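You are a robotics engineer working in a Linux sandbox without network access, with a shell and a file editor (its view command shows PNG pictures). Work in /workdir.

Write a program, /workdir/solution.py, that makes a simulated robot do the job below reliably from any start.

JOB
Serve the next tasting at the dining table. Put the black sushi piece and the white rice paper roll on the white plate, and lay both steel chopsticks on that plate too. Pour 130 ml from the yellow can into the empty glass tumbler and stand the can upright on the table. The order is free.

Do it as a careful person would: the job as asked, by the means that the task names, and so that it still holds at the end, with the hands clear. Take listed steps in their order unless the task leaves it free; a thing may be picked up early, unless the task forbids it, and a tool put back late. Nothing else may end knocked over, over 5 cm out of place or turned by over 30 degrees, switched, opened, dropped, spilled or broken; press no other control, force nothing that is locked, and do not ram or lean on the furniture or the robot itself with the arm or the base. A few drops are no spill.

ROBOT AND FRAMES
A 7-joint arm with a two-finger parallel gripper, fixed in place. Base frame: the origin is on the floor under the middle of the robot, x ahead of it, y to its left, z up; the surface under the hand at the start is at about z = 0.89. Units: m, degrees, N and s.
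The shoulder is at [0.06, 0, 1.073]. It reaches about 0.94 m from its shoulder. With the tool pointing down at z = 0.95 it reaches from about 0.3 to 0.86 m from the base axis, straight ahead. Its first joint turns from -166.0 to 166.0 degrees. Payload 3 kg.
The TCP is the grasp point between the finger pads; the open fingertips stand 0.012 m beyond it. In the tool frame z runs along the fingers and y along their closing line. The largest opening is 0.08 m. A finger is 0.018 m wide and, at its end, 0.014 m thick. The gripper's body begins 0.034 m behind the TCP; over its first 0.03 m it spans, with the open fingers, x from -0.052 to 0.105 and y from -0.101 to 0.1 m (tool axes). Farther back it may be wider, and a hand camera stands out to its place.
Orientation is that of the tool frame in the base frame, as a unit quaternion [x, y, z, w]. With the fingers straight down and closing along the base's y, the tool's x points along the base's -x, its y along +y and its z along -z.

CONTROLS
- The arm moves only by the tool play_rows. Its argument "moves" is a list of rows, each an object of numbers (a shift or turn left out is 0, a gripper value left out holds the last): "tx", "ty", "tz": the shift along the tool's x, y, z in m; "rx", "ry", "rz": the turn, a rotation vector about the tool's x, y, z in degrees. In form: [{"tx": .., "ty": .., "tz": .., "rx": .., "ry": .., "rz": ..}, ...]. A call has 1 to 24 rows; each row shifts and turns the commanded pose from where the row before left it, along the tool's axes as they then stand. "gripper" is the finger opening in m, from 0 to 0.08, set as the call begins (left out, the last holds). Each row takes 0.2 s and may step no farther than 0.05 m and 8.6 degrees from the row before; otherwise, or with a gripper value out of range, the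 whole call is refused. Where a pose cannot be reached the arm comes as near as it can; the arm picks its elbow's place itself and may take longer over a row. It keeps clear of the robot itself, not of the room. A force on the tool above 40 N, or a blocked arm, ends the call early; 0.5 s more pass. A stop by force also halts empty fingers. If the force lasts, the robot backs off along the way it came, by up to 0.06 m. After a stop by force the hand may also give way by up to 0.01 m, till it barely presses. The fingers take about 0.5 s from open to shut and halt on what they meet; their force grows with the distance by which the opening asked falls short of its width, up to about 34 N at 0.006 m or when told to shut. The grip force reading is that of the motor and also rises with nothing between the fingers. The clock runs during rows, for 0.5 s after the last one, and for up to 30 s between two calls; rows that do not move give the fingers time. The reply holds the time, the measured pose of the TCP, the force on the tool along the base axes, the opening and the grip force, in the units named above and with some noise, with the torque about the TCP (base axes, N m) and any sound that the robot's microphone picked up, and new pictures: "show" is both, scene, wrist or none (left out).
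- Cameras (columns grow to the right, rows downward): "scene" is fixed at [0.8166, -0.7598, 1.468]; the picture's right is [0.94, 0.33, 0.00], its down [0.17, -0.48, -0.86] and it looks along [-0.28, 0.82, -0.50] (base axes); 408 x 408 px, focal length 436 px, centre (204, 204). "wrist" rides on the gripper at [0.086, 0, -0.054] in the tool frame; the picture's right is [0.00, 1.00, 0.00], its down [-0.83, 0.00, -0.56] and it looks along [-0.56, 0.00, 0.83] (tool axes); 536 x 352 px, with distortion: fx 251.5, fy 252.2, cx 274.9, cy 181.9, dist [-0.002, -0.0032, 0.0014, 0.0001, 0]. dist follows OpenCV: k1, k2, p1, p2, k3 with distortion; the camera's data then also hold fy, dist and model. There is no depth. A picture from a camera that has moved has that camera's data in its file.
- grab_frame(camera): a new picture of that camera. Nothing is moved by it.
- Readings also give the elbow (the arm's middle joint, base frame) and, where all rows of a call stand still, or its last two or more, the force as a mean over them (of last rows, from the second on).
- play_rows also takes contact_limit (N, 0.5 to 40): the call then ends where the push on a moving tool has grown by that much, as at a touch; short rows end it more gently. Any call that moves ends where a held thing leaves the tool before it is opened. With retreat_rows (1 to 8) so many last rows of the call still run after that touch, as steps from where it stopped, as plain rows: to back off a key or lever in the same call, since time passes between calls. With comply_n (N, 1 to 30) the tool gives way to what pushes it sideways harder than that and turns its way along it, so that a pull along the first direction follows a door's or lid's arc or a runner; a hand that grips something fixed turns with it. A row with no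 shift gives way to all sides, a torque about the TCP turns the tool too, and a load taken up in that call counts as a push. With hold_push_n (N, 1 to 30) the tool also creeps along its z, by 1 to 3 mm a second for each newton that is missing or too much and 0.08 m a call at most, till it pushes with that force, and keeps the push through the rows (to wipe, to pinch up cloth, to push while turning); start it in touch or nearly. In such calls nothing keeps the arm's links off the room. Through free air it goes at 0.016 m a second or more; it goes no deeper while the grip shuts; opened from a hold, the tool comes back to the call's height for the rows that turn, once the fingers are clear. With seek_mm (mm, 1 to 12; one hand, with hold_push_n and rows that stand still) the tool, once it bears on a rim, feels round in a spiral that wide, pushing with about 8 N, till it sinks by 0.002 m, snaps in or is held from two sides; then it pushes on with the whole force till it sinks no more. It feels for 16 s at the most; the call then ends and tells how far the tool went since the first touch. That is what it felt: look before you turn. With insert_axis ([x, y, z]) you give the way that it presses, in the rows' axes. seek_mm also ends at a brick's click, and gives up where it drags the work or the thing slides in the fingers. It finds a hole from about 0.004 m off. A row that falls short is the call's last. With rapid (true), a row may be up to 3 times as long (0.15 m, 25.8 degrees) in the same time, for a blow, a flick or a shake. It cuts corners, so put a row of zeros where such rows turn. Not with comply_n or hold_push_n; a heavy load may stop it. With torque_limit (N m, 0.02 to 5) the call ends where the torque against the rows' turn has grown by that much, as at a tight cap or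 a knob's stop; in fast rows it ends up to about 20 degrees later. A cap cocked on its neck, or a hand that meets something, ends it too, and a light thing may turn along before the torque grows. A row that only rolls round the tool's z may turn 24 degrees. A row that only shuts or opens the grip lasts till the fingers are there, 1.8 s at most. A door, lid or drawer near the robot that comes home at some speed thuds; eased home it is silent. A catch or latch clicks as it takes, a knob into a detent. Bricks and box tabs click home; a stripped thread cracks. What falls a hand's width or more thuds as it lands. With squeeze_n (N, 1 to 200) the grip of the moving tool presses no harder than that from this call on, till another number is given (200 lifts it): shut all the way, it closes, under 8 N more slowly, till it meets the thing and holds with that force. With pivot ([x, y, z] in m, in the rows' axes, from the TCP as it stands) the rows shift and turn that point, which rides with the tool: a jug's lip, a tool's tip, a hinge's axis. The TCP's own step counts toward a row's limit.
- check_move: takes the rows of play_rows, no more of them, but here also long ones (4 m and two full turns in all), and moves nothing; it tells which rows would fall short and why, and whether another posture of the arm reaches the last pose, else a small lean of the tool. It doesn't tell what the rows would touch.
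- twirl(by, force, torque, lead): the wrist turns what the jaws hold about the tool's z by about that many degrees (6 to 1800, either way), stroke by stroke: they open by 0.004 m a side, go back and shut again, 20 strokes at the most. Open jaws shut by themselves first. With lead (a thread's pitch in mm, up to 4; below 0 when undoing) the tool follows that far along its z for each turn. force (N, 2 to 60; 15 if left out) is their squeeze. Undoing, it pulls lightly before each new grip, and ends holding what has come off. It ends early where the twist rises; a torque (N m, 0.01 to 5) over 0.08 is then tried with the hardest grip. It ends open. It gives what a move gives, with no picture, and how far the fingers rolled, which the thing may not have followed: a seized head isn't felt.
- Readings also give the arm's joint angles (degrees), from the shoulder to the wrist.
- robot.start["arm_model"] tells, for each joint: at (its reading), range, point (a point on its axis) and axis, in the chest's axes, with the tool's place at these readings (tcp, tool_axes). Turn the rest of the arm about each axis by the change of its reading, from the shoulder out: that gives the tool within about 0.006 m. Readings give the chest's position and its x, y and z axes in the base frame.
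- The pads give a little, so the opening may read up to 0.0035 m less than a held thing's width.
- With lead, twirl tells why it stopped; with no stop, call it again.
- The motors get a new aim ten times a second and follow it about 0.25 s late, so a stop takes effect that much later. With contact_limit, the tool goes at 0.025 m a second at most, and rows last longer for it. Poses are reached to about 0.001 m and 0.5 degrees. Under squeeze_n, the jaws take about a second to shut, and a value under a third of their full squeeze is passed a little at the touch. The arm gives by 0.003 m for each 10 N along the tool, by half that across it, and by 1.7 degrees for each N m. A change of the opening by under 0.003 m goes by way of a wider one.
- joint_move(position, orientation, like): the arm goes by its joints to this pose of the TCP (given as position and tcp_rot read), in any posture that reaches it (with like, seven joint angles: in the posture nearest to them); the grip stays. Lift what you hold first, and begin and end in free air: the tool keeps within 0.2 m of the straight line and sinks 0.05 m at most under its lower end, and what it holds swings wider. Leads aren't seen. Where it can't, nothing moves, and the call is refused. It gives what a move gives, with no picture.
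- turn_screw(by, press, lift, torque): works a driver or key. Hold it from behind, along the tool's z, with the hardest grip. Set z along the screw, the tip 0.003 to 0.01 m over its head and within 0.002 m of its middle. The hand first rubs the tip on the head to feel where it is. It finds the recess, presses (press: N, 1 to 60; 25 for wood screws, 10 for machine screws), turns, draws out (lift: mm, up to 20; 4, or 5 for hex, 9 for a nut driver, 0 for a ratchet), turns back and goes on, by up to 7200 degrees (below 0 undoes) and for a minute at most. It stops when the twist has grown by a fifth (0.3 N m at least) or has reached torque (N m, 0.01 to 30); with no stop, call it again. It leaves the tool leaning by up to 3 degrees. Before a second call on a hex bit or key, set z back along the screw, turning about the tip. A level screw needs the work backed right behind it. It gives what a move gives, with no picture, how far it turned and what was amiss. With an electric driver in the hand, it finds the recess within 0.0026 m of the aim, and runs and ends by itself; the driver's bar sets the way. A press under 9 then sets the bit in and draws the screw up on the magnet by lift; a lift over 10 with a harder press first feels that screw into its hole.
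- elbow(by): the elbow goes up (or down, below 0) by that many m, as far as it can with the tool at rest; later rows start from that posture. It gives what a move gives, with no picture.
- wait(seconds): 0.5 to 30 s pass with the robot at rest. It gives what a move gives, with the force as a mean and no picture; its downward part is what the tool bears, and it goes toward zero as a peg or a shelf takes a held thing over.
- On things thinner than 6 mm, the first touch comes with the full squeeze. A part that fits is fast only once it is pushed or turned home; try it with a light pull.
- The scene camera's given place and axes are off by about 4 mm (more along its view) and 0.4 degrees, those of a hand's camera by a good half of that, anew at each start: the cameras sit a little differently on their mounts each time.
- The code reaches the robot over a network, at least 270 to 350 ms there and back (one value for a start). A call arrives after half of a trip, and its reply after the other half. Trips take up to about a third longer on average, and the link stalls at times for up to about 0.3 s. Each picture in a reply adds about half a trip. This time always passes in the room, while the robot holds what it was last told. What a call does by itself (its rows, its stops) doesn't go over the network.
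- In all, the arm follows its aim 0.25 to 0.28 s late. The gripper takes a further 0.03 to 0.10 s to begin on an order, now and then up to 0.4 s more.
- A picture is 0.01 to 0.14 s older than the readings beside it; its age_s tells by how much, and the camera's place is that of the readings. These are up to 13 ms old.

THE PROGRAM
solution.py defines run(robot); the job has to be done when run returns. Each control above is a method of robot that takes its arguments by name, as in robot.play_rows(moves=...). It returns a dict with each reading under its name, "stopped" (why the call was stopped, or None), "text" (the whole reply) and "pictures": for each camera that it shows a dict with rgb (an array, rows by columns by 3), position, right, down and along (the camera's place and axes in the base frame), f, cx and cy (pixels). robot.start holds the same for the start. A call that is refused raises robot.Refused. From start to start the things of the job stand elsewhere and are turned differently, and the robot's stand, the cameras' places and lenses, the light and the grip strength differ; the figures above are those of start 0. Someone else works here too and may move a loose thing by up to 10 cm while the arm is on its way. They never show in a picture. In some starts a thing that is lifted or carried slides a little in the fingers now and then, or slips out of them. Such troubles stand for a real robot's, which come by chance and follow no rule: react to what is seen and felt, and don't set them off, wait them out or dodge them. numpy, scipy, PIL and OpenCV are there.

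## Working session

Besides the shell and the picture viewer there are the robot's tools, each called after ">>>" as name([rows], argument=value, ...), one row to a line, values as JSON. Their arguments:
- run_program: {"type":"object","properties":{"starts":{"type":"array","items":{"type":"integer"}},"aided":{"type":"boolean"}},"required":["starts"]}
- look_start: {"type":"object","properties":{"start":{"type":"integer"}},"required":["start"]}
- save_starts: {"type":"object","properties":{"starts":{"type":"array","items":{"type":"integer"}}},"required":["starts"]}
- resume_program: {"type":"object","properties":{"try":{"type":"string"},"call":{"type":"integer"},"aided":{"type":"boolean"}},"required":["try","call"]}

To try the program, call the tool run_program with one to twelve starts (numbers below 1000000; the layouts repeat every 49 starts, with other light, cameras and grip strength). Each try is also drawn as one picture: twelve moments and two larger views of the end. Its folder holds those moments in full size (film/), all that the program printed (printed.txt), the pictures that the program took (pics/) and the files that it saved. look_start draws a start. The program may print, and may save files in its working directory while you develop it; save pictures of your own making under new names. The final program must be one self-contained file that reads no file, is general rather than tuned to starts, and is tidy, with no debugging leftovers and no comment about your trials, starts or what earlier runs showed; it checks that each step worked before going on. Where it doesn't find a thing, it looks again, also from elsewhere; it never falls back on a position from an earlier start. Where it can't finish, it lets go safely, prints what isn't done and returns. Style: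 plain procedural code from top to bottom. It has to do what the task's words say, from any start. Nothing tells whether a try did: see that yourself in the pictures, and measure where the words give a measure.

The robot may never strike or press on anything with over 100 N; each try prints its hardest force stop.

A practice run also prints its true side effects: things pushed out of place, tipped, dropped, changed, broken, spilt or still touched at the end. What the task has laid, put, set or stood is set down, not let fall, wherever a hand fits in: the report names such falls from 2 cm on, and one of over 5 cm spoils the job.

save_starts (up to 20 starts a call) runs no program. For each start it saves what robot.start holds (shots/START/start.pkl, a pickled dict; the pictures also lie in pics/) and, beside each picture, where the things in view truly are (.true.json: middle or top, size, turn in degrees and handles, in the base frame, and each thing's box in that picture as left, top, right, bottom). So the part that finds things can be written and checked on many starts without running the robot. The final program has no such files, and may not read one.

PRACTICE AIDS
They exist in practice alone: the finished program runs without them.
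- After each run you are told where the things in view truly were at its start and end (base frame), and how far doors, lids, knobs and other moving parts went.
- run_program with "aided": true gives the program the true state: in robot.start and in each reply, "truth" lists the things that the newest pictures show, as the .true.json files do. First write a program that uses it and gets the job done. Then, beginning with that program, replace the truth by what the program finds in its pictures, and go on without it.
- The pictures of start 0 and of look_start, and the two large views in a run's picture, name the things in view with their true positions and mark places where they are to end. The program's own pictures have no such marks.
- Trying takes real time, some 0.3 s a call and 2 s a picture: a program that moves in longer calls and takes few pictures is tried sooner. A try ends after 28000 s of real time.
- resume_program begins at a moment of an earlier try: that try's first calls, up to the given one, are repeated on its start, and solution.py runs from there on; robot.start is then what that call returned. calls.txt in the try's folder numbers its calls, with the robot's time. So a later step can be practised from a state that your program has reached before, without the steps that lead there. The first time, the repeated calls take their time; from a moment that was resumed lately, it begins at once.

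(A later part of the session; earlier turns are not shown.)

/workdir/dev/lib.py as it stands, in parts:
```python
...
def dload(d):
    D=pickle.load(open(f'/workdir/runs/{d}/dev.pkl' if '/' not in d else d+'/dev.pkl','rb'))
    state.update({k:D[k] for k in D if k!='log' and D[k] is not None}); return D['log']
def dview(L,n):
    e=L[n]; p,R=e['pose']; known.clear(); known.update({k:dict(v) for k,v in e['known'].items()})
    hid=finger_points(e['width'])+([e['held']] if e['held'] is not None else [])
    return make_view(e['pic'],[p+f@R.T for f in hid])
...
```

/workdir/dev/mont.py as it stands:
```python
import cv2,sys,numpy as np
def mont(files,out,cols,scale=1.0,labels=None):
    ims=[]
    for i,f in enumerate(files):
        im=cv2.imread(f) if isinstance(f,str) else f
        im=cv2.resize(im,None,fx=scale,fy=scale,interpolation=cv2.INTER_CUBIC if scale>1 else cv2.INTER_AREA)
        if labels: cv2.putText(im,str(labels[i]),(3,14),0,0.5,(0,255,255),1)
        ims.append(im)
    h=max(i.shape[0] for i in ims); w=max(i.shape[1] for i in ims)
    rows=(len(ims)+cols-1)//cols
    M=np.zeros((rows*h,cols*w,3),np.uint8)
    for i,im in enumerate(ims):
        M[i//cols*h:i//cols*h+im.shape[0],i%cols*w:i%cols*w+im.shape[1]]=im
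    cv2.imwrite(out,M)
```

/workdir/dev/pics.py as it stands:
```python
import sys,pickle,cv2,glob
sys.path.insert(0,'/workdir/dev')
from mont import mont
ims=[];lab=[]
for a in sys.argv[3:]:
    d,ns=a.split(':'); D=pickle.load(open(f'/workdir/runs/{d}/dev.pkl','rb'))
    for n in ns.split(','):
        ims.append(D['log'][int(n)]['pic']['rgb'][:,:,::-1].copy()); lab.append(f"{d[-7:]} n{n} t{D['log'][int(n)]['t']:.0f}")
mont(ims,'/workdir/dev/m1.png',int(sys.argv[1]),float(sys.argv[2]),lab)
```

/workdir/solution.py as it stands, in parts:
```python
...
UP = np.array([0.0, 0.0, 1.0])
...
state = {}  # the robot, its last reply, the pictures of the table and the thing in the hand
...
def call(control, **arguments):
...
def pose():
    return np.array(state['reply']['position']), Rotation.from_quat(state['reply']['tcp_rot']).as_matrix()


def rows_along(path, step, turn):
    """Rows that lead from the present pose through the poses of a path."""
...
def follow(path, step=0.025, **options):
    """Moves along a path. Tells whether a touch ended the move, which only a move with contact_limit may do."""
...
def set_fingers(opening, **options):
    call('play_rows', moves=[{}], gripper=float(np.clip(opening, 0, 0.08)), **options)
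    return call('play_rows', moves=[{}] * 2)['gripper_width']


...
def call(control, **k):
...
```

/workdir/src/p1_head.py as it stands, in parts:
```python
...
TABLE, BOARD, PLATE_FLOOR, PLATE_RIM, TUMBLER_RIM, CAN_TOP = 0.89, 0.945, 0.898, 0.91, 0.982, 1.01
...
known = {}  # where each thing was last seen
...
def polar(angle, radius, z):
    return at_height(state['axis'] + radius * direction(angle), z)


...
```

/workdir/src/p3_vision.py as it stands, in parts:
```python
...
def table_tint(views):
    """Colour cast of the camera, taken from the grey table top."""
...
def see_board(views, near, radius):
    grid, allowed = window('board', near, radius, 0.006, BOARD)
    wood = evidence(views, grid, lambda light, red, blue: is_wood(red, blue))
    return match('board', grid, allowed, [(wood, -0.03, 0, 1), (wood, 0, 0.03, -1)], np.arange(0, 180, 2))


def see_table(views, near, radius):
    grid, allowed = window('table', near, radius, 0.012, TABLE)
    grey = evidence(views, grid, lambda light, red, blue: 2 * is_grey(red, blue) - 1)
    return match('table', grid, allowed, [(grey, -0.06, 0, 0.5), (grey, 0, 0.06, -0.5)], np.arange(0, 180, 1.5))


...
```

```bash
cd /workdir && ls -t dev | head -30; tail -40 runs/023*/solution.py; cat src/p3_vision.py
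```

```text
m1.png
shim.py
exp_can4.py
exp_can3.py
exp_can2.py
t_slide2.py
exp_can.py
t_facet.py
ends.py
t_route.py
exp_close.py
t_spoon.py
src_v13
t_mv.py
t_st.py
exp_stick.py
t_b.py
t_a.py
lib.py
t_hold.py
ed.py
t_y.py
pics.py
t_plan.py
t_slide.py
build.sh
t_su.py
t_close.py
o1.txt
o2.txt


# ---------------------------------------------------------------- seeing

def camera_pose(view, mount):
    """Place and axes of the camera, corrected by the shift and turn by which it sits off its mount."""
    axes = np.array([view['right'], view['down'], view['along']]).T
    return view['position'] + axes @ mount[:3], axes @ Rotation.from_rotvec(mount[3:]).as_matrix()


def project(view, points):
    position, axes = camera_pose(view, state['mount'])
    d = (points - position) @ axes
    depth = np.maximum(d[..., 2], 0.001)
    x, y = np.clip(d[..., 0] / depth, -2, 2), np.clip(d[..., 1] / depth, -2, 2)
    k1, k2, p1, p2, k3 = view['dist']
    r2 = x * x + y * y
    radial = 1 + np.minimum(r2, 2) * (k1 + np.minimum(r2, 2) * (k2 + np.minimum(r2, 2) * k3))
    u = view['cx'] + view['f'] * (x * radial + 2 * p1 * x * y + p2 * (r2 + 2 * x * x))
    v = view['cy'] + view['fy'] * (y * radial + p1 * (r2 + 2 * y * y) + 2 * p2 * x * y)
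    return np.stack([u, v], -1).astype(np.float32)


def make_view(picture, hidden):
    """A picture in which the bodies spanned by the given sets of points are blanked out."""
    blank = np.zeros(picture['rgb'].shape[:2], np.uint8)
    for points in hidden:
        cv2.fillConvexPoly(blank, cv2.convexHull(project(picture, points).astype(np.int32)), 1)
    whole = picture['rgb'].astype(np.float32) + 4
    return dict(picture, whole=whole, rgb=np.where(spread(blank, 21)[..., None] > 0, np.float32(np.nan), whole))


def photograph():
    p, axes = pose()
    hidden = finger_points(state['reply']['gripper_width']) + ([state['held']['points']] if state['held'] else [])
    return make_view(call('grab_frame', camera='wrist')['pictures']['wrist'], [p + points @ axes.T for points in hidden])


def table_tint(views):
    """Colour cast of the camera, taken from the grey table top."""
    rgb = np.concatenate([view['rgb'][::4, ::4].reshape(-1, 3) for view in views])
    colour = rgb / rgb[:, 1:2]
    tint = np.ones(3, np.float32)
    for spread in (0.25, 0.12, 0.06):
        tint = np.median(colour[abs(colour - tint).max(1) < spread], 0)
    return tint


def sample(view, grid):
    """Log brightness, red/green and blue/green at the points of a grid; nan where they are not seen."""
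    rgb = cv2.remap(view['rgb'], project(view, grid), None, cv2.INTER_LINEAR, borderValue=(np.nan,) * 3) / state['tint']
    return np.log(rgb.mean(-1)), rgb[..., 0] / rgb[..., 1], rgb[..., 2] / rgb[..., 1]


def is_grey(red, blue):
    return (abs(red - 1) < 0.075) & (abs(blue - 1) < 0.075)


def is_wood(red, blue):
    return (red > 1.07) & (red < 1.26) & (blue > 0.64) & (blue < 0.9)


def is_cardboard(red, blue):
    return (red > 1.24) & (red < 1.45) & (blue > 0.5) & (blue < 0.73)


def is_yellow(red, blue):
    return (blue < 0.72) & (red > 1.02) & (red - 1 < 0.56 * (1 - blue))


def colourful(red, blue):
    """0 for greys and browns, above 0 for reds and purples, below 0 for greens and yellows."""
    return red - 1 - 0.75 * (1 - blue)


def smooth(image, sigma):
    seen = np.isfinite(image).astype(np.float32)
    return cv2.GaussianBlur(np.nan_to_num(image), (0, 0), sigma) / (cv2.GaussianBlur(seen, (0, 0), sigma) + 1e-6)


def background(light, size):
    """The median around each point: it keeps the edges of areas and drops thin lines."""
    filled = np.where(np.isfinite(light), light, smooth(light, size / 2))
    coded = np.clip((filled - 2.4) * 80, 0, 255).astype(np.uint8)
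    return (cv2.medianBlur(coded, int(size) | 1) + 0.5).astype(np.float32) / 80 + 2.4


def spread(image, size):
    """The greatest value around each point."""
    return cv2.dilate(image.astype(np.float32), cv2.getStructuringElement(cv2.MORPH_ELLIPSE, (int(size) | 1,) * 2))


def closed(image, size):
    return -spread(-spread(image, size), size)


def evidence(views, grid, cue):
    """Mean of a cue over the views that see each point of a grid, 0 where none does."""
    total, count = np.zeros(grid.shape[:2], np.float32), np.zeros(grid.shape[:2], np.float32)
    for view in views:
        rows, columns = np.nonzero(np.isfinite(sample(view, grid[::8, ::8])[0]))
        if len(rows):
            part = np.s_[max(8 * rows.min() - 8, 0):8 * rows.max() + 8, max(8 * columns.min() - 8, 0):8 * columns.max() + 8]
            light, red, blue = sample(view, grid[part])
            total[part] += np.where(np.isfinite(light), cue(light, red, blue), 0)
            count[part] += np.isfinite(light)
    return total / np.maximum(count, 1)


def match(name, grid, allowed, bands, yaws=(0,)):
    """Best place and turn of an outline. A band (image, from, to, weight) scores the image's mean at those distances from it."""
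    step = grid[0, 1, 0] - grid[0, 0, 0]
    patch = level_grid((0, 0), np.hypot(*OUTLINE[name][:2]) + max(band[2] for band in bands), step, 0)
    best = dict(name=name, score=-np.inf)
    for yaw in yaws:
        d = outside(name, patch @ direction(yaw), patch @ direction(yaw + 90)).astype(np.float32)
        score = np.where(allowed, 0.0, -9.0)
        for image, lo, hi, weight in bands:
            mask = np.clip(np.minimum(d - lo, hi - d) / step + 0.5, 0, 1)
            score += weight * cv2.filter2D(image, -1, mask / mask.sum(), borderType=cv2.BORDER_CONSTANT)
        i = np.unravel_index(np.argmax(score), score.shape)
        if score[i] > best['score']:
            around = np.s_[max(i[0] - 3, 0):i[0] + 4, max(i[1] - 3, 0):i[1] + 4]
            peak = np.maximum(score[around] - score[i] + 0.15 * abs(score[i]), 0) + 1e-9
            best.update(at=np.tensordot(peak, grid[around]) / peak.sum(), yaw=float(yaw), score=float(score[i]))
    return best


def window(name, near, radius, step, z, avoid=()):
    """A grid around near, and the places in it where the middle of a thing may be."""
    grid = level_grid(near, radius + OUTLINE[name][0] + 0.02, step, z)
    allowed = (np.linalg.norm((grid - near)[..., :2], axis=-1) < radius) & (reach(grid) < 1.05)
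    if 'table' in known:
        allowed &= distance_to(known['table'], grid) < 0
    for thing in avoid:
        allowed &= distance_to(thing, grid) > 0.012
    return grid, allowed


def support(points):
    """Height of what a thing rests on at these places."""
    z = np.where(distance_to(known['board'], points) < 0, BOARD, TABLE)
    return np.where(distance_to(known['plate'], points) < 0, PLATE_FLOOR, z)


def resting_height(name, p):
    z = float(support(p))
    return PLATE_RIM if name == 'chopstick' and z == PLATE_FLOOR else z if name in ('chopstick', 'sushi', 'roll') else TABLE


def see_board(views, near, radius):
    grid, allowed = window('board', near, radius, 0.006, BOARD)
    wood = evidence(views, grid, lambda light, red, blue: is_wood(red, blue))
    return match('board', grid, allowed, [(wood, -0.03, 0, 1), (wood, 0, 0.03, -1)], np.arange(0, 180, 2))


def see_table(views, near, radius):
    grid, allowed = window('table', near, radius, 0.012, TABLE)
    grey = evidence(views, grid, lambda light, red, blue: 2 * is_grey(red, blue) - 1)
    return match('table', grid, allowed, [(grey, -0.06, 0, 0.5), (grey, 0, 0.06, -0.5)], np.arange(0, 180, 1.5))


def see_plate(views, near, radius, avoid=()):
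    step = 0.003 if radius > NEARBY else 0.001
    grid, allowed = window('plate', near, radius, step, PLATE_RIM, avoid)
    edge = evidence(views, grid, lambda light, red, blue: np.clip((light - smooth(light, 0.008 / step)) / 0.15, -1, 1))
    return match('plate', grid, allowed, [(edge, -0.006, 0, 0.5), (edge, 0, 0.006, -0.5)])


def see_tumbler(views, near, radius, avoid=()):
    step = 0.0015 if radius > NEARBY else 0.001
    grid, allowed = window('tumbler', near, radius, step, TUMBLER_RIM, [known['board'], known['plate'], *avoid])
    rim = evidence(views, grid, lambda light, red, blue: np.minimum(abs(light - background(light, 0.011 / step)) / 0.15, 1))
    return match('tumbler', grid, allowed, [(rim, -0.001, 0.001, 1), (rim, 0.003, 0.008, -0.7), (rim, -0.008, -0.003, -0.3)])


def see_can(views, near, radius, avoid=()):
    step = 0.002 if radius > NEARBY else 0.0007
    grid, allowed = window('can', near, radius, step, CAN_TOP, avoid)
    yellow = evidence(views, grid, lambda light, red, blue: is_yellow(red, blue))
    return dict(match('lid', grid, allowed, [(yellow, 0, 0.004, 1), (yellow, -0.008, 0, -1)]), name='can')


def see_chopstick(views, near, radius, avoid=()):
    step, foot = (0.003, TABLE) if radius > NEARBY else (0.0015, resting_height('chopstick', near))
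    grid, allowed = window('chopstick', near, radius, step, foot + 0.003, avoid)

    def on_plain_ground(light, red, blue):
        ground = background(light, 0.02 / step)
        even = spread(ground, 0.014 / step) + spread(-ground, 0.014 / step) < 0.3
        plain = is_grey(smooth(red, 0.006 / step), smooth(blue, 0.006 / step)) | (foot == BOARD)
        return even * plain * np.minimum(abs(light - ground) / 0.12, 1)

    line = evidence(views, grid, on_plain_ground)
    return match('chopstick', grid, allowed, [(line, -1, 0, 1), (line, 0.006, 0.013, -1)], np.arange(0, 180, 900 * step))


def see_sushi(views, near, radius, avoid=()):
    step = 0.003 if radius > NEARBY else 0.001
    grid, allowed = window('sushi', near, radius, step, 0.02, avoid)
    under = support(grid)
    grid[..., 2] += under

    def dark_or_speckled(light, red, blue):
        dark = smooth(light, 0.02 / step) - light > 0.5
        speckled = smooth(abs(light - smooth(light, 0.002 / step)), 0.001 / step) > 0.09
        return closed(dark | speckled | (abs(colourful(red, blue)) > 0.12), 0.007 / step)

    body = evidence(views, grid, dark_or_speckled)
    busy = np.maximum(body, (under == BOARD) * evidence(views, grid, lambda light, red, blue: ~is_wood(red, blue)))
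    green = evidence(views, grid, lambda light, red, blue: spread((red < 1.05) & (blue < 0.8), 0.04 / step))
    purple = evidence(views, grid, lambda light, red, blue: spread((red > 1.3) & (blue > 1.15), 0.04 / step))
    bands = [(body + 0.4 * green * purple, -1, 0, 1), (body, 0, 0.004, -0.3), (busy, 0.005, 0.02, -1.2)]
    return match('sushi', grid, allowed, bands, np.arange(0, 180, 10))


def see_roll(views, near, radius, avoid=()):
    step = 0.003 if radius > NEARBY else 0.0015
    grid, allowed = window('roll', near, radius, step, 0.028, avoid)
    under = support(grid)
    grid[..., 2] += under

    def pale(margin):
        return evidence(views, grid, lambda light, red, blue: (
            (red < 1.08) & (blue > 0.86) & (light > smooth(light, 0.04 / step) + margin)))

    filling = evidence(views, grid, lambda light, red, blue: abs(colourful(red, blue)) > 0.1)
    leaves = evidence(views, grid, lambda light, red, blue: spread((red < 0.87) & (blue < 0.85) & (blue > 0.6), 0.06 / step))
    shade = evidence(views, grid, lambda light, red, blue: np.clip((smooth(light, 0.008 / step) - light) / 0.1, 0, 1))
    shade *= (under == PLATE_FLOOR) * (1 - filling)
    body = np.select([under == BOARD, under == TABLE], [pale(-0.25), pale(0.2)])
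    body = closed(np.maximum(body, filling * leaves), 0.008 / step)
    bands = [(body, -1, 0, 1), (body, 0.002, 0.014, -1), (leaves, -1, 0, 0.4), (shade, 0, 0.007, 0.7), (shade, -1, -0.002, -0.7)]
    return match('roll', grid, allowed, bands, np.arange(0, 180, 5))


def see_opening(views, can):
    """Direction from the middle of the lid to its hole, which is dark and plain and lies across from the ring pull."""
    patch = level_grid((0, 0), 0.022, 0.0005, 0)
    grid, lid = patch + at_height(can['at'], CAN_TOP - 0.002), np.linalg.norm(patch, axis=-1) < 0.021
    dark = evidence(views, grid, lambda light, red, blue: np.clip((np.nanmedian(light) - light) / 0.2, -1, 1))
    busy = evidence(views, grid, lambda light, red, blue: np.minimum(abs(light - smooth(light, 4)) / 0.08, 1))

    def score(yaw):
        along, across = patch @ direction(yaw), patch @ direction(yaw + 90)
        size = np.hypot((along - 0.013) / 0.007, across / 0.0105)
        hole, border = size < 0.8, lid & (size > 1.15) & (size < 1.7)
        pull = lid & (along < 0.002) & (abs(across) < 0.008)
        return dark[hole].mean() - dark[border].mean() + busy[pull].mean() - busy[hole].mean()

    return max(np.arange(0, 360, 3.0), key=score)


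def see_slide(view):
    """By what angle the held can has swung between the fingers since they shut, and how far its lid has moved."""
    can, step = state['held'], 0.0006
    first, lid, (pivot, axes) = can['view'], at_height(can['at'], CAN_TOP), can['first grasp']
    far_side = np.outer([0.028, 0.033, 0.033], np.cross(UP, axes[:, 1])) - np.outer([0, 0.012, 0.11], UP)

    def edges(rgb, middle, half, turn):
        light = sample(dict(first, rgb=rgb), middle + level_grid((0, 0), half, step, 0) @ turn.T)[0]
        return np.nan_to_num(np.minimum(abs(light - smooth(light, 1.7)) / 0.08, 1) - 0.3)

    def yellow_below(rgb):
        """For each row of a picture, by how much yellow prevails from there down in the middle columns."""
        rgb = rgb[:, round(first['cx']) - 20:round(first['cx']) + 20] / state['tint']
        return np.cumsum(is_yellow(rgb[..., 0] / rgb[..., 1], rgb[..., 2] / rgb[..., 1]).mean(1)[::-1] - 0.4)[::-1]

    disc = np.linalg.norm(level_grid((0, 0), 0.029, step, 0), axis=-1) < 0.029
    before, yellow = edges(first['whole'], lid, 0.029, np.eye(3)) * disc, yellow_below(view['whole'])
    rows = np.arange(len(yellow))
    top = project(first, lid + far_side)[:, 1].min()
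    misplaced = np.argmax(np.where(abs(rows - top) < 12, yellow_below(first['whole']), -np.inf)) - top
    fits = []
    for swing, drop in itertools.product(np.arange(-10, 63, 2), np.arange(-0.004, 0.025, 0.002)):
        turn = spin(swing, axes[:, 1])
        middle = pivot + turn @ (lid - drop * UP - pivot)
        scores = cv2.matchTemplate(edges(view['whole'], middle, 0.029 + 15 * step, turn), before, cv2.TM_CCORR_NORMED)
        row, column = np.unravel_index(np.argmax(scores), scores.shape)
        middle = middle + turn @ [(column - 15) * step, (row - 15) * step, 0]
        rim, *wall = project(first, middle + far_side @ turn.T)[:, 1] + misplaced
        yellow_wall = np.interp(min(wall), rows, yellow) - np.interp(rim, rows, yellow)
        fits.append((scores.max() + 0.01 * yellow_wall, swing, middle - lid))
    return max(fits, key=lambda fit: fit[0])[1:]


def fit_mount(views, plate):
    """The camera's shift and turn on its mount under which all views show the plate in one place."""
    rim = plate['at'] + 0.105 * direction(np.arange(0, 360, 10))[None]
    rays = []
    for view in views:
        seen = see_plate([view], plate['at'], 0.02)
        if np.isfinite(sample(view, rim)[0]).mean() > 0.8 and seen['score'] > SURE['plate']:
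            position, axes = camera_pose(view, state['mount'])
            rays.append((view, (seen['at'] - position) @ axes))

    def misfit(x):
        poses = [camera_pose(view, x[:6]) for view, _ in rays]
        ends = [p + axes @ ray * (PLATE_RIM - p[2]) / (axes @ ray)[2] for (p, axes), (_, ray) in zip(poses, rays)]
        return np.r_[np.ravel([end[:2] - x[6:] for end in ends]) / 0.0005, x[:3] / 0.0025, x[3:6] / 0.004]

    return least_squares(misfit, np.r_[np.zeros(6), plate['at'][:2]], x_scale=0.001, loss='soft_l1').x[:6]


def map_heights(views):
    """Notes how high whatever stands on the table may be, cell by cell."""
    grid = level_grid(known['table']['at'], 0.85, CELL, 0)

    def in_all_views(z, cue):
        return evidence(views, grid + z * UP, cue) > 0.85

    on_board = distance_to(known['board'], grid) < 0
    fine = level_grid(known['table']['at'], (len(grid) // 2) * CELL, CELL / 3, CUTLERY_TOP)
    lines = evidence(views, fine, lambda light, red, blue: np.minimum(abs(light - background(light, 17)) / 0.15, 1))
    cutlery = spread(smooth(lines, 1.2), 3)[::3, ::3] > 0.48
    clutter = in_all_views(TABLE + 0.01, lambda light, red, blue: ~is_grey(red, blue) | (abs(light - background(light, 21)) > 0.35))
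    food = on_board & in_all_views(BOARD + 0.025, lambda light, red, blue: ~is_wood(red, blue))
    boxes = ~on_board & in_all_views(TABLE + 0.09, lambda light, red, blue: is_cardboard(red, blue))
    boxes = spread(-spread(-closed(boxes, 3), 3), 5) > 0
    state['grid'] = grid
    state['fixed'] = np.select([boxes, food, on_board, clutter, cutlery], [BOX_TOP, FOOD_TOP, BOARD, CLUTTER_TOP, CUTLERY_TOP], TABLE)


SEE = {'plate': see_plate, 'tumbler': see_tumbler, 'can': see_can, 'chopstick': see_chopstick, 'sushi': see_sushi, 'roll': see_roll}tail: option used in invalid context -- 4
```

```bash
cd /workdir && cat dev/exp_can4.py | head -60; cp -r src dev/src_v14; cat > dev/exp_slip.py <<'E'

def run(robot):
    state.update(robot=robot, reply=robot.start, held=None, mount=np.zeros(6), blocked=[], doubted=[], laid=set())
    def rep(tag):
        r = robot.grab_frame(camera='wrist')
        t = [t for t in r.get('truth') or [] if 'can' in t['name']]
        print(tag, pose()[0], state['reply']['gripper_width'], state['reply']['finger_force'], state['reply']['ft_force'], [(x['centre'], x['tilt']) for x in t], state['reply']['stopped'])
    w = state['reply']['gripper_width']
    rep('start')
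    set_fingers(MODE(w), squeeze_n=28)
    rep('shut')
    p, axes = pose()
    for dz in (0.018, 0.027, 0.035):
        r = call('play_rows', moves=rows_along([(p + dz * UP, axes)], 0.005, 6) + [{}])
        print(r['text'][:400])
        rep(f'lift {dz}')
        if r['stopped']: break
    call('play_rows', moves=[{}] * 5); rep('after')
    set_fingers(0.08); rep('open')
    p, axes = pose()
    follow([(p - 0.04 * axes[:, 2], axes)], 0.008); rep('back')
E
cat src/p[0-9]*.py dev/exp_slip.py > solution.py; echo "MODE = lambda w: w - 0.005" >> solution.py
```

```text
def truth_can():
    r = call('grab_frame', camera='wrist')
    t = [t for t in r['truth'] if t['name'] == 'sparkling water can']
    if not t:
        r = call('grab_frame', camera='scene')
        t = [t for t in r['truth'] if t['name'] == 'sparkling water can']
    return t[0]


def say(*a):
    print(*a, file=open('log.txt', 'a'))


def run(robot):
    state.update(robot=robot, reply=robot.start, held=None, mount=np.zeros(6), blocked=[], doubted=[], laid=set())
    learn_arm(robot.start)
    can = [t for t in robot.start['truth'] if t['name'] == 'sparkling water can'][0]
    home = np.array(can['centre'])
    az0, last = PLAN[min(PLAN, key=lambda k: apart(np.array(k), home[:2]))]
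    az0 += bearing(home)
    g = can_grasp(home, az0); over = approach(g)[3]
    jump(over, solve([over])[0][0])
    follow([approach(g)[2]])
    for corner, (sq, amp, cycles, depth, drift) in TRIALS:
        can = truth_can()
        if can['tilt'] > 3: say('fell'); return
        c = np.array(can['centre'])
        az = can['yaw'] - corner - np.arange(14) * 360 / 14; az = az[np.argmin(abs(wrap(az - az0)))]
        p, axes = at_height(c, CAN_TOP - depth / 1000) - 0.006 * direction(az) + np.r_[np.random.normal(0, 0.001, 2), 0], tool_axes(az, 45)
        follow([(p - 0.03 * axes[:, 2], axes), (p, axes)], 0.01)
        set_fingers(0, squeeze_n=sq)
        rocks = [amp, -amp] * cycles + [0]
        follow([(p - drift / 1000 * (i + 1) / len(rocks) * UP, spin(a, axes[:, 1]) @ axes) for i, a in enumerate(rocks)])
        f = state['reply']['ft_force']
        w = set_fingers(0, squeeze_n=27)
        t = truth_can(); d = (np.array(t['centre']) - pose()[0]) * 1000
        say((sq, amp, cycles, depth, drift), corner, f"rel {wrap(14 * (t['yaw'] - azimuth_of(pose()[1]))) / 14:.1f} tilt {t['tilt']} short {d @ direction(az):.0f} depth {60 + d[2]:.0f} foot {t['foot_top_z'][0]} moved {(np.array(t['centre']) - c) @ direction(az) * 1000:.0f} w {w} F {state['reply']['finger_force']}", f)
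        pp, aa = pose()
        follow([(pp + 0.01 * UP, aa), (at_height(home, pp[2] + 0.01) - at_height(d, 0) / 1000, aa), (at_height(home, pp[2] - t['foot_top_z'][0] + TABLE) - at_height(d, 0) / 1000, aa)], 0.005)
        set_fingers(0.08)
    rise()


PLAN = {(0.539, 0.502): (0, 34), (0.725, 0.161): (25, 34), (0.623, 0.081): (20, 31)}
TRIALS = [(e, w) for w in ((6, 5, 4, 24, 0), (6, 5, 4, 22, 4), (6, 4, 6, 21, 6), (4, 5, 4, 23, 2), (10, 4, 5, 22, 4), (6, 3, 8, 23, 3)) for e in (3, -3, 7, -7, 10)]
```

>>> resume_program(try="024_start21", call=226, aided=true)

```text
start 21: the program ran to its end; ended at 581 s after 17 calls; force stops 0; side effects: none; picture: runs/025_start21/film.png
truly, at the start (base frame, m): steel chopstick middle [0.481, -0.592, 0.893], turned -2.0 degrees; side plate middle [0.371, -0.162, 0.9], turned -32.0 degrees; steel chopstick middle [0.428, -0.433, 0.893], turned 114.0 degrees; sushi piece middle [0.645, -0.384, 0.958]; rice paper roll middle [0.805, -0.368, 0.966]; sparkling water can middle [0.801, 0.04, 0.95], turned 79.0 degrees; tumbler middle [0.291, 0.046, 0.936], turned 162.0 degrees; pickled cabbage bit middle [0.626, -0.198, 0.95], turned -90.0 degrees; pickled cabbage bit middle [0.62, -0.271, 0.949], turned -90.0 degrees; ring pull middle [0.803, 0.049, 1.012], turned to 16.0 degrees (shut 0.0, open 80.0); courgette lasagne middle [0.796, -0.149, 0.963]; teaspoon middle [0.625, 0.03, 0.897], turned 6.0 degrees; nut cheese crumb middle [0.754, -0.229, 0.951], turned -90.0 degrees
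truly, at the end (base frame, m): steel chopstick middle [0.404, -0.163, 0.913], turned 91.0 degrees; side plate middle [0.37, -0.162, 0.9], turned -33.0 degrees; steel chopstick middle [0.432, -0.163, 0.913], turned 90.0 degrees; sushi piece middle [0.352, -0.215, 0.91]; sparkling water can middle [0.801, 0.041, 0.95], turned 76.0 degrees; tumbler middle [0.291, 0.046, 0.936], turned 162.0 degrees; ring pull middle [0.803, 0.05, 1.012], turned to 16.0 degrees (shut 0.0, open 80.0); dip dish middle [0.815, 0.135, 0.905], turned -90.0 degrees; steel fork middle [0.824, -0.078, 0.955], turned -11.0 degrees; teaspoon middle [0.625, 0.03, 0.897], turned 6.0 degrees; courgette lasagne middle [0.796, -0.149, 0.963]; brown paper liner middle [0.807, -0.166, 0.945]; clear sauce cup middle [1.0, 0.05, 0.906], turned -90.0 degrees; nut cheese crumb middle [0.754, -0.229, 0.951], turned -90.0 degrees; bamboo serving board middle [0.76, -0.283, 0.917], turned -85.0 degrees
truly, parts that move: ring pull turns from 0 (shut) to 80 (open) degrees: 16 at the start, 16 to 16 on the way, 16 at the end; dessert takeaway box left flap turns from 0 (shut) to 100 (open) degrees: 88 at the start, 88 to 88 on the way, 88 at the end; dessert takeaway box front flap turns from 0 (shut) to 100 (open) degrees: 100 at the start, 100 to 100 on the way, 100 at the end; dessert takeaway box back flap turns from 0 (shut) to 100 (open) degrees: 86 at the start, 86 to 86 on the way, 86 at the end; dessert takeaway box right flap turns from 0 (shut) to 100 (open) degrees: 104 at the start, 104 to 104 on the way, 104 at the end; lasagne takeaway box front flap turns from 0 (shut) to 100 (open) degrees: 84 at the start, 84 to 84 on the way, 84 at the end; lasagne takeaway box left flap turns from 0 (shut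) to 100 (open) degrees: 90 at the start, 90 to 90 on the way, 90 at the end
start [0.7979 0.0435 0.9852] 0.064 7.0 [0.2, -0.2, 0.5] [([0.802, 0.039, 0.95], 0)] None
shut [0.7979 0.0433 0.9852] 0.0637 15.1 [-1.3, -0.5, 0.6] [([0.802, 0.039, 0.95], 0)] None
t: 567.4
position: [0.7974, 0.0432, 1.0025]
tcp_rot: [0.826, -0.415, 0.34, 0.172]
ft_force: [0.2, 0.7, -1.8]
wrist_torque: [0.01, 0.03, -0.03]
gripper_width: 0.0637
finger_force: 14.7
joint angles: [12.3, 30.3, -3.1, 93.6, -55.0, 48.0, -81.2]
elbow: [0.2866, 0.0454, 1.3036]
joints allow a turn about the tool's z of: [260.0, -130.0]
chest position: [-0.0001, -0.0001, 1.073]
chest axes: [[1.0, 0.0, 
lift 0.018 [0.7974 0.0432 1.0025] 0.0637 14.7 [0.2, 0.7, -1.8] [([0.801, 0.038, 0.967], 0)] None
t: 570.0
position: [0.7983, 0.0445, 1.0127]
tcp_rot: [0.825, -0.416, 0.342, 0.172]
ft_force: [1.5, 0.8, 2.2]
wrist_torque: [0.05, -0.03, 0.02]
gripper_width: 0.0596
finger_force: 6.6
joint angles: [12.3, 29.7, -3.0, 93.2, -54.7, 48.5, -81.8]
elbow: [0.2823, 0.0436, 1.3084]
joints allow a turn about the tool's z of: [260.0, -130.0]
chest position: [-0.0002, -0.0001, 1.073]
chest axes: [[1.0, 0.0, 0
lift 0.027 [0.7983 0.0445 1.0127] 0.0596 6.6 [1.5, 0.8, 2.2] [([0.801, 0.041, 0.951], 1)] None
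t: 572.2
position: [0.798, 0.0421, 1.0185]
tcp_rot: [0.825, -0.415, 0.342, 0.172]
ft_force: [0.2, -0.2, 0.8]
wrist_torque: [0.01, -0.04, -0.02]
gripper_width: 0.059
finger_force: 0.0
joint angles: [12.1, 29.1, -2.9, 93.2, -54.4, 48.9, -82.5]
elbow: [0.2791, 0.043, 1.3048]
joints allow a turn about the tool's z of: [260.0, -130.0]
chest position: [-0.0001, -0.0001, 1.073]
chest axes: [[1.0, 0.0, 0.
lift 0.035 [0.798  0.0421 1.0185] 0.059 0.0 [0.2, -0.2, 0.8] [([0.801, 0.041, 0.95], 0)] stopped in row 3: the held thing left the tool; the commanded pose is now the measured one
after [0.798  0.0423 1.0183] 0.059 0.3 [-0.5, -0.4, 0.4] [([0.801, 0.041, 0.95], 0)] None
open [0.798  0.0422 1.0182] 0.0799 0.1 [-0.7, 0.5, 0.1] [([0.801, 0.041, 0.95], 0)] None
back [0.7814 0.0652 1.0469] 0.0799 0.0 [-0.2, 0.6, 0.8] [([0.801, 0.041, 0.95], 0)] None
```

```bash
cd /workdir && sed -i '/print(r\[.text.\]\[:400\])/d' dev/exp_slip.py && cat src/p[0-9]*.py dev/exp_slip.py > solution.py; echo "MODE = lambda w: w - 0.007" >> solution.py
```

```text
(no output)
```

>>> resume_program(try="024_start21", call=226, aided=true)

```text
start 21: the program ran to its end; ended at 582 s after 17 calls; force stops 0; side effects: none; picture: runs/026_start21/film.png
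truly, at the start (base frame, m): steel chopstick middle [0.481, -0.592, 0.893], turned -2.0 degrees; side plate middle [0.371, -0.162, 0.9], turned -32.0 degrees; steel chopstick middle [0.428, -0.433, 0.893], turned 114.0 degrees; sushi piece middle [0.645, -0.384, 0.958]; rice paper roll middle [0.805, -0.368, 0.966]; sparkling water can middle [0.801, 0.04, 0.95], turned 79.0 degrees; tumbler middle [0.291, 0.046, 0.936], turned 162.0 degrees; pickled cabbage bit middle [0.626, -0.198, 0.95], turned -90.0 degrees; pickled cabbage bit middle [0.62, -0.271, 0.949], turned -90.0 degrees; ring pull middle [0.803, 0.049, 1.012], turned to 16.0 degrees (shut 0.0, open 80.0); courgette lasagne middle [0.796, -0.149, 0.963]; teaspoon middle [0.625, 0.03, 0.897], turned 6.0 degrees; nut cheese crumb middle [0.754, -0.229, 0.951], turned -90.0 degrees
truly, at the end (base frame, m): steel chopstick middle [0.404, -0.163, 0.913], turned 91.0 degrees; side plate middle [0.37, -0.162, 0.9], turned -33.0 degrees; steel chopstick middle [0.432, -0.163, 0.913], turned 90.0 degrees; sushi piece middle [0.352, -0.215, 0.91]; sparkling water can middle [0.797, 0.044, 0.95], turned 74.0 degrees; tumbler middle [0.291, 0.046, 0.936], turned 162.0 degrees; ring pull middle [0.799, 0.052, 1.012], turned to 16.0 degrees (shut 0.0, open 80.0); dip dish middle [0.815, 0.135, 0.905], turned -90.0 degrees; steel fork middle [0.824, -0.078, 0.955], turned -11.0 degrees; teaspoon middle [0.625, 0.03, 0.897], turned 6.0 degrees; courgette lasagne middle [0.796, -0.149, 0.963]; brown paper liner middle [0.807, -0.166, 0.945]; clear sauce cup middle [1.0, 0.05, 0.906], turned -90.0 degrees; nut cheese crumb middle [0.754, -0.229, 0.951], turned -90.0 degrees; bamboo serving board middle [0.76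, -0.283, 0.917], turned -85.0 degrees
truly, parts that move: ring pull turns from 0 (shut) to 80 (open) degrees: 16 at the start, 16 to 16 on the way, 16 at the end
start [0.7979 0.0435 0.9852] 0.064 7.0 [0.2, -0.2, 0.5] [([0.802, 0.039, 0.95], 0)] None
shut [0.7979 0.0433 0.9852] 0.0634 23.3 [-1.4, -0.9, 0.9] [([0.802, 0.039, 0.95], 0)] None
lift 0.018 [0.7981 0.0426 1.0022] 0.0634 23.1 [-0.1, 0.4, -3.2] [([0.802, 0.038, 0.967], 0)] None
lift 0.027 [0.798  0.0448 1.0141] 0.0588 6.0 [1.4, 1.3, 3.8] [([0.798, 0.046, 0.951], 1)] None
lift 0.035 [0.7976 0.0421 1.0175] 0.0574 0.1 [0.5, -0.3, -0.8] [([0.797, 0.044, 0.95], 0)] stopped in row 3: the held thing left the tool; the commanded pose is now the measured one
after [0.7977 0.0421 1.0176] 0.0576 0.0 [-0.4, -0.7, 0.5] [([0.797, 0.044, 0.95], 0)] None
open [0.7977 0.0421 1.0176] 0.0801 0.0 [-1.2, 0.7, 0.6] [([0.797, 0.044, 0.95], 0)] None
back [0.7813 0.065  1.0461] 0.0801 0.1 [-1.2, 0.0, 0.2] [([0.797, 0.044, 0.95], 0)] None
```

```bash
cd /workdir && cat src/p[0-9]*.py dev/exp_slip.py > solution.py; echo "MODE = lambda w: 0" >> solution.py
```

```text
(no output)
```

>>> resume_program(try="024_start21", call=226, aided=true)

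```text
start 21: the program ran to its end; ended at 582 s after 17 calls; force stops 0; side effects: none; picture: runs/027_start21/film.png
truly, at the start (base frame, m): steel chopstick middle [0.481, -0.592, 0.893], turned -2.0 degrees; side plate middle [0.371, -0.162, 0.9], turned -32.0 degrees; steel chopstick middle [0.428, -0.433, 0.893], turned 114.0 degrees; sushi piece middle [0.645, -0.384, 0.958]; rice paper roll middle [0.805, -0.368, 0.966]; sparkling water can middle [0.801, 0.04, 0.95], turned 79.0 degrees; tumbler middle [0.291, 0.046, 0.936], turned 162.0 degrees; pickled cabbage bit middle [0.626, -0.198, 0.95], turned -90.0 degrees; pickled cabbage bit middle [0.62, -0.271, 0.949], turned -90.0 degrees; ring pull middle [0.803, 0.049, 1.012], turned to 16.0 degrees (shut 0.0, open 80.0); courgette lasagne middle [0.796, -0.149, 0.963]; teaspoon middle [0.625, 0.03, 0.897], turned 6.0 degrees; nut cheese crumb middle [0.754, -0.229, 0.951], turned -90.0 degrees
truly, at the end (base frame, m): steel chopstick middle [0.404, -0.163, 0.913], turned 91.0 degrees; side plate middle [0.37, -0.162, 0.9], turned -33.0 degrees; steel chopstick middle [0.432, -0.163, 0.913], turned 90.0 degrees; sushi piece middle [0.352, -0.215, 0.91]; sparkling water can middle [0.803, 0.037, 0.95], turned 75.0 degrees; tumbler middle [0.291, 0.046, 0.936], turned 162.0 degrees; ring pull middle [0.805, 0.046, 1.012], turned to 16.0 degrees (shut 0.0, open 80.0); dip dish middle [0.815, 0.135, 0.905], turned -90.0 degrees; steel fork middle [0.824, -0.078, 0.955], turned -11.0 degrees; teaspoon middle [0.625, 0.03, 0.897], turned 6.0 degrees; courgette lasagne middle [0.796, -0.149, 0.963]; brown paper liner middle [0.807, -0.166, 0.945]; clear sauce cup middle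 [1.0, 0.05, 0.906], turned -90.0 degrees; nut cheese crumb middle [0.754, -0.229, 0.951], turned -90.0 degrees; bamboo serving board middle [0.76, -0.283, 0.917], turned -85.0 degrees
truly, parts that move: ring pull turns from 0 (shut) to 80 (open) degrees: 16 at the start, 16 to 16 on the way, 16 at the end
start [0.7979 0.0435 0.9852] 0.064 7.0 [0.2, -0.2, 0.5] [([0.802, 0.039, 0.95], 0)] None
shut [0.7979 0.0433 0.9852] 0.0634 23.3 [-1.5, -0.9, 0.9] [([0.802, 0.039, 0.95], 0)] None
lift 0.018 [0.7982 0.0425 1.0024] 0.0634 23.1 [-0.1, 0.4, -3.2] [([0.802, 0.038, 0.967], 0)] None
lift 0.027 [0.7974 0.0442 1.0151] 0.0569 21.8 [-0.2, 0.2, 3.6] [([0.803, 0.037, 0.95], 0)] None
lift 0.035 [0.7985 0.0432 1.0197] 0.054 19.7 [-0.8, 0.0, 2.3] [([0.803, 0.037, 0.95], 0)] None
after [0.7985 0.0432 1.0197] 0.054 20.4 [-1.5, -0.3, 3.8] [([0.803, 0.037, 0.95], 0)] None
open [0.7982 0.0431 1.0194] 0.0799 0.1 [0.6, -0.3, 0.3] [([0.803, 0.037, 0.95], 0)] None
back [0.7813 0.0661 1.0453] 0.0799 0.1 [0.2, -1.2, 0.0] [([0.803, 0.037, 0.95], 0)] None
```

```bash
cd /workdir && for r in 76 9 14 23; do echo == $r; grep -B7 -A6 "TROUBLE" runs/024_start$r/log.txt | cut -c1-170; done; grep weigh runs/024_start14/log.txt
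```

```text
== 76
  26.5    see_plate [8v n7] plate [0.3271 0.1215] yaw 0 sc 0.59
  39.3 TROUBLE in learn_table the table with the board was not made out [0.2557 0.2084 1.116 ] 0.0802
  72.5    see_plate [9v n19] plate [0.3238 0.1201] yaw 0 sc 0.72
  83.1    see_plate [9v n22] plate [0.3241 0.1195] yaw 0 sc 0.70
  83.1    see_tumbler [9v n22] tumbler [0.3732 0.4671] yaw 0 sc 0.64
  83.1    see_can [9v n22] can [0.5402 0.5026] yaw 0 sc 0.37
  83.1    see_chopstick [9v n22] chopstick [ 0.522  -0.0975] yaw 43 sc 0.70
  83.1    see_chopstick [9v n22] chopstick [ 0.8144 -0.2144] yaw 46 sc 0.62
== 9
 183.7    see_chopstick [2v n22] chopstick [ 0.9203 -0.1944] yaw 123 sc 0.75
 183.7 locate chopstick 2 -> chopstick 2 [ 0.9203 -0.1944] yaw 123 sc 0.75 [ 0.8233 -0.192   1.1198] 0.0793 
 183.7 serving_grasps 64 ([0.899, -0.195, 0.906], 70, 161, 2.33)
 197.5    see_chopstick [1v n23] chopstick [ 0.9172 -0.1908] yaw 123 sc 0.55
 197.5    see_chopstick [1v n23] chopstick [ 0.9063 -0.1737] yaw 123 sc 0.57
 197.5 is_unmoved chopstick 2 [ 0.9203 -0.1944] yaw 123 sc 0.75 -> True [ 0.8789 -0.1812  0.9658] 0.0793 
 214.6 lower_to_touch 0.904354492739362 0.02 2 -> None [ 0.9    -0.1954  0.9046] 0.0793 
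 223.7 TROUBLE in pick the fingers did not get hold of the chopstick [ 0.9006 -0.1947  0.9086] 0.0789
 235.4    see_plate [2v n25] plate [0.4627 0.1488] yaw 0 sc 0.69
 235.4 locate plate -> plate [0.4627 0.1488] yaw 0 sc 0.69 [0.5348 0.2353 1.1156] 0.0789 
 243.1    see_chopstick [2v n27] chopstick [ 0.9054 -0.2064] yaw 123 sc 0.73
 243.1 locate chopstick 2 -> chopstick 2 [ 0.9054 -0.2064] yaw 123 sc 0.73 [ 0.826  -0.1982  1.1195] 0.0789 
 243.1 serving_grasps 97 ([0.883, -0.221, 0.906], 70, 138, 1.5)
 256.9    see_chopstick [1v n28] chopstick [ 0.9018 -0.2069] yaw 124 sc 0.52
--
 431.3 locate plate -> plate [0.4639 0.1504] yaw 0 sc 0.67 [0.4519 0.2612 1.1165] 0.0802 
 438.9    see_roll [2v n43] roll [0.8649 0.2742] yaw 35 sc 1.27
 438.9 locate roll -> roll [0.8649 0.2742] yaw 35 sc 1.27 [0.801  0.2331 1.1233] 0.0802 
 438.9 serving_grasps 45 ([0.865, 0.274, 0.97], 72, 196, 0.72)
 446.3    see_roll [1v n44] roll [0.8637 0.2732] yaw 35 sc 1.18
 446.3    see_roll [1v n44] roll [0.8636 0.2732] yaw 35 sc 1.18
 446.3 is_unmoved roll [0.8649 0.2742] yaw 35 sc 1.27 -> True [0.848  0.2623 1.032 ] 0.0802 
 456.3 TROUBLE in pick the hand met something on its way to the roll [0.8608 0.2708 0.9873] 0.0644
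 470.4    see_plate [2v n46] plate [0.4641 0.1502] yaw 0 sc 0.66
 470.4 locate plate -> plate [0.4641 0.1502] yaw 0 sc 0.66 [0.5105 0.2536 1.1161] 0.0795 
 477.6    see_roll [2v n48] roll [0.8648 0.2743] yaw 35 sc 1.29
 477.6 locate roll -> roll [0.8648 0.2743] yaw 35 sc 1.29 [0.805  0.2348 1.1237] 0.0795 
 477.6 serving_grasps 45 ([0.865, 0.274, 0.97], 58, 196, 1.28)
 485.1    see_roll [1v n49] roll [0.8649 0.2745] yaw 35 sc 1.32
== 14
 193.8    see_chopstick [2v n22] chopstick [0.5222 0.1251] yaw 119 sc 0.81
 193.8 locate chopstick 2 -> chopstick 2 [0.5222 0.1251] yaw 119 sc 0.81 [0.5882 0.1905 1.1194] 0.0797 
 193.8 serving_grasps 695 ([0.508, 0.095, 0.906], 70, -73, 1.61)
 208.0    see_chopstick [1v n23] chopstick [0.5241 0.1213] yaw 119 sc 0.73
 208.0    see_chopstick [1v n23] chopstick [0.527  0.1162] yaw 119 sc 0.73
 208.0 is_unmoved chopstick 2 [0.5222 0.1251] yaw 119 sc 0.81 -> True [0.5193 0.0753 0.9675] 0.0797 
 224.7 lower_to_touch 0.904354492739362 0.02 2 -> None [0.5092 0.0947 0.9047] 0.0797 
 235.6 TROUBLE in pick the fingers did not get hold of the chopstick [0.5101 0.0947 0.908 ] 0.0798
 245.6    see_plate [2v n25] plate [0.2379 0.2091] yaw 0 sc 0.73
 245.6 locate plate -> plate [0.2379 0.2091] yaw 0 sc 0.73 [0.2857 0.3104 1.1156] 0.0798 
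 252.3    see_chopstick [2v n27] chopstick [0.5039 0.118 ] yaw 113 sc 0.80
 252.3 locate chopstick 2 -> chopstick 2 [0.5039 0.118 ] yaw 113 sc 0.80 [0.6036 0.0785 1.1198] 0.0798 
 252.3 serving_grasps 688 ([0.512, 0.1, 0.906], 70, -79, 1.07)
 266.4    see_chopstick [1v n28] chopstick [0.5051 0.1138] yaw 113 sc 0.72
== 23
 366.9 locate plate -> plate [0.4795 0.0554] yaw 0 sc 0.72 [0.4347 0.1585 1.1157] 0.08 
 373.6    see_roll [2v n40] roll [0.8639 0.2739] yaw 35 sc 1.28
 373.6 locate roll -> roll [0.8639 0.2739] yaw 35 sc 1.28 [0.801 0.234 1.123] 0.08 
 373.6 serving_grasps 45 ([0.864, 0.274, 0.97], 72, 196, 0.72)
 381.0    see_roll [1v n41] roll [0.864  0.2729] yaw 35 sc 1.19
 381.0    see_roll [1v n41] roll [0.864  0.2729] yaw 35 sc 1.19
 381.0 is_unmoved roll [0.8639 0.2739] yaw 35 sc 1.28 -> True [0.8464 0.2631 1.0329] 0.08 
 389.5 TROUBLE in pick the hand met something on its way to the roll [0.8598 0.2682 0.9877] 0.0636
 404.3    see_plate [2v n43] plate [0.4797 0.0554] yaw 0 sc 0.73
 404.3 locate plate -> plate [0.4797 0.0554] yaw 0 sc 0.73 [0.5482 0.1452 1.1153] 0.0798 
 411.8    see_roll [2v n45] roll [0.8639 0.2738] yaw 35 sc 1.27
 411.8 locate roll -> roll [0.8639 0.2738] yaw 35 sc 1.27 [0.8043 0.2336 1.123 ] 0.0798 
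 411.8 serving_grasps 45 ([0.864, 0.274, 0.97], 58, 196, 1.28)
 419.3    see_roll [1v n46] roll [0.8643 0.2737] yaw 35 sc 1.31
 796.9 weigh (90,) -2.413 0.0 tilt 0.0
 826.0 weigh (8,) -2.48 -6.8 tilt 63.0
 840.8 weigh (8,) -2.3 11.6 tilt 67.0
 856.1 weigh (8,) -2.17 24.8 tilt 71.0
 871.6 weigh (8,) -1.86 56.4 tilt 75.0
 887.1 weigh (8,) -1.62 80.9 tilt 79.0
 902.7 weigh (8,) -1.19 124.7 tilt 83.0
 933.5 weigh (30,) -1.23 120.6 tilt 83.0
 995.3 weigh (60,) -1.22 121.6 tilt 83.0
1009.6 weigh (8,) -1.18 125.7 tilt 83.8
1040.5 weigh (30,) -1.26 117.6 tilt 83.8
1054.6 weigh (8,) -1.09 134.9 tilt 85.0
1085.4 weigh (30,) -1.09 134.9 tilt 85.0
1147.2 weigh (60,) -1.07 136.9 tilt 85.0
```

```bash
cd /workdir && awk '$2>378 && $2<395' runs/024_start23/calls.txt; python - <<'E'
import re,glob,numpy as np
rows=[]
for f in sorted(glob.glob('runs/01[3-9]*/log.txt')+glob.glob('runs/024*/log.txt')):
    L=open(f).read().split('\n')
    for i,l in enumerate(L):
        if 'serving_grasps' in l and 'locate chopstick' in L[i-1]:
            m=re.search(r'locate chopstick \d -> chopstick \d \[\s*(\S+)\s+(\S+)\s*\] yaw (\d+)',L[i-1]); x,y,yaw=map(float,m.groups())
            m=re.search(r'\(\[(\S+), (\S+), (\S+)\], (\d+), (-?\d+), (\S+)\)',l)
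            if not m: continue
            gx,gy,gz,pitch,head,c=map(float,m.groups())
            a=np.radians(yaw); al=(gx-x)*np.cos(a)+(gy-y)*np.sin(a); ac=-(gx-x)*np.sin(a)+(gy-y)*np.cos(a)
            res=next((k for k in L[i:] if 'TROUBLE' in k or ' pick ' in k),'')
            rows.append((f[5:17],round(al*1000),round(ac*1000),pitch,c,'ok' if '-> None' in res else res[20:90]))
import collections
print(collections.Counter((abs(r[2])>10,r[3],r[5][:40]) for r in rows))
for r in rows:
    if abs(r[2])>10 or r[5]!='ok': print(r)
E
```

```text
152 378.6 s joint_move
153 379.0 s check_move
154 381.0 s play_rows
155 381.4 s grab_frame
156 384.6 s play_rows
157 385.9 s play_rows
158 389.5 s play_rows
159 390.8 s play_rows
160 392.0 s play_rows
161 394.3 s play_rows
Counter({(False, 90.0, 'ok'): 54, (False, 70.0, 'ok'): 14, (False, 80.0, 'ok'): 12, (False, 90.0, 'ck the fingers did not get hold of the c'): 4, (True, 90.0, 'ok'): 4, (True, 70.0, 'ck the fingers did not get hold of the c'): 4, (True, 70.0, 'ok'): 3, (False, 55.0, 'ok'): 2, (False, 80.0, 'llow the chopstick slipped out of the fi'): 1, (False, 90.0, 'ck the chopstick may have been moved [ 0'): 1, (False, 80.0, 'ck the fingers did not get hold of the c'): 1})
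('013_start14/', -20, 0, 80.0, 0.59, 'llow the chopstick slipped out of the fingers [ 0.5795 -0.1618  0.9225')
('013_start32/', 0, 0, 90.0, 0.0, 'ck the chopstick may have been moved [ 0.5877 -0.0444  0.9688] 0.0801')
('013_start6/l', 0, 1, 90.0, 0.0, 'ck the fingers did not get hold of the chopstick [ 0.7079 -0.1247  0.9')
('016_start14/', -19, 27, 70.0, 1.61, 'ok')
('016_start19/', 0, 27, 90.0, 0.54, 'ok')
('016_start29/', 0, 27, 90.0, 1.25, 'ok')
('016_start9/l', 0, 1, 90.0, 0.0, 'ck the fingers did not get hold of the chopstick [ 0.636  -0.134   0.9')
('016_start9/l', 0, 27, 70.0, 2.05, 'ck the fingers did not get hold of the chopstick [ 0.8976 -0.2079  0.9')
('016_start9/l', 0, 27, 70.0, 1.34, 'ok')
('018_start14/', -20, 27, 70.0, 1.61, 'ck the fingers did not get hold of the chopstick [0.5094 0.0913 0.908 ')
('019_start27/', 0, 1, 80.0, 0.46, 'ck the fingers did not get hold of the chopstick [ 0.5237 -0.094   0.9')
('019_start28/', 0, 0, 90.0, 0.0, 'ck the fingers did not get hold of the chopstick [ 0.6121 -0.1164  0.9')
('019_start28/', -20, -27, 90.0, 0.81, 'ok')
('019_start31/', 0, 0, 90.0, 0.0, 'ck the fingers did not get hold of the chopstick [ 0.3144 -0.2906  0.9')
('024_start14/', -19, 27, 70.0, 1.61, 'ck the fingers did not get hold of the chopstick [0.5101 0.0947 0.908 ')
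('024_start21/', 0, 27, 90.0, 0.54, 'ok')
('024_start9/l', 11, 18, 70.0, 2.33, 'ck the fingers did not get hold of the chopstick [ 0.9006 -0.1947  0.9')
('024_start9/l', 0, 27, 70.0, 1.5, 'ok')
```

```bash
cd /workdir && python dev/pics.py 3 0.8 024_start23:41,46,47 024_start9:23,28 024_start14:23; python - <<'E'
exec(open('dev/lib.py').read())
L=dload('024_start76')
state['mount']=np.zeros(6)
known.clear()
views=[dview(L,n) for n in range(8)]
known.clear()
print(state['tint'], table_tint(views), table_tint([dview(L,n) for n in range(11,20)])); known.clear()
for tint in (table_tint(views), state['tint']):
    state['tint']=tint; known.clear()
    b=see_board(views,polar(0,.4,TABLE),.8); t=see_table(views,b['at'],.4); print(b,t)
E
```

```text
[1.1121 1.     0.9647] [1.1119 1.     0.9659] [1.1121 1.     0.9647]
{'name': 'board', 'score': 0.39787983894348145, 'at': array([0.7373, 0.2683, 0.945 ]), 'yaw': 140.0} {'name': 'table', 'score': 0.44387786090373993, 'at': array([0.7441, 0.1442, 0.89  ]), 'yaw': 133.5}
{'name': 'board', 'score': 0.39805440604686737, 'at': array([0.7373, 0.2683, 0.945 ]), 'yaw': 140.0} {'name': 'table', 'score': 0.4427608922123909, 'at': array([0.7439, 0.1443, 0.89  ]), 'yaw': 133.5}
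```

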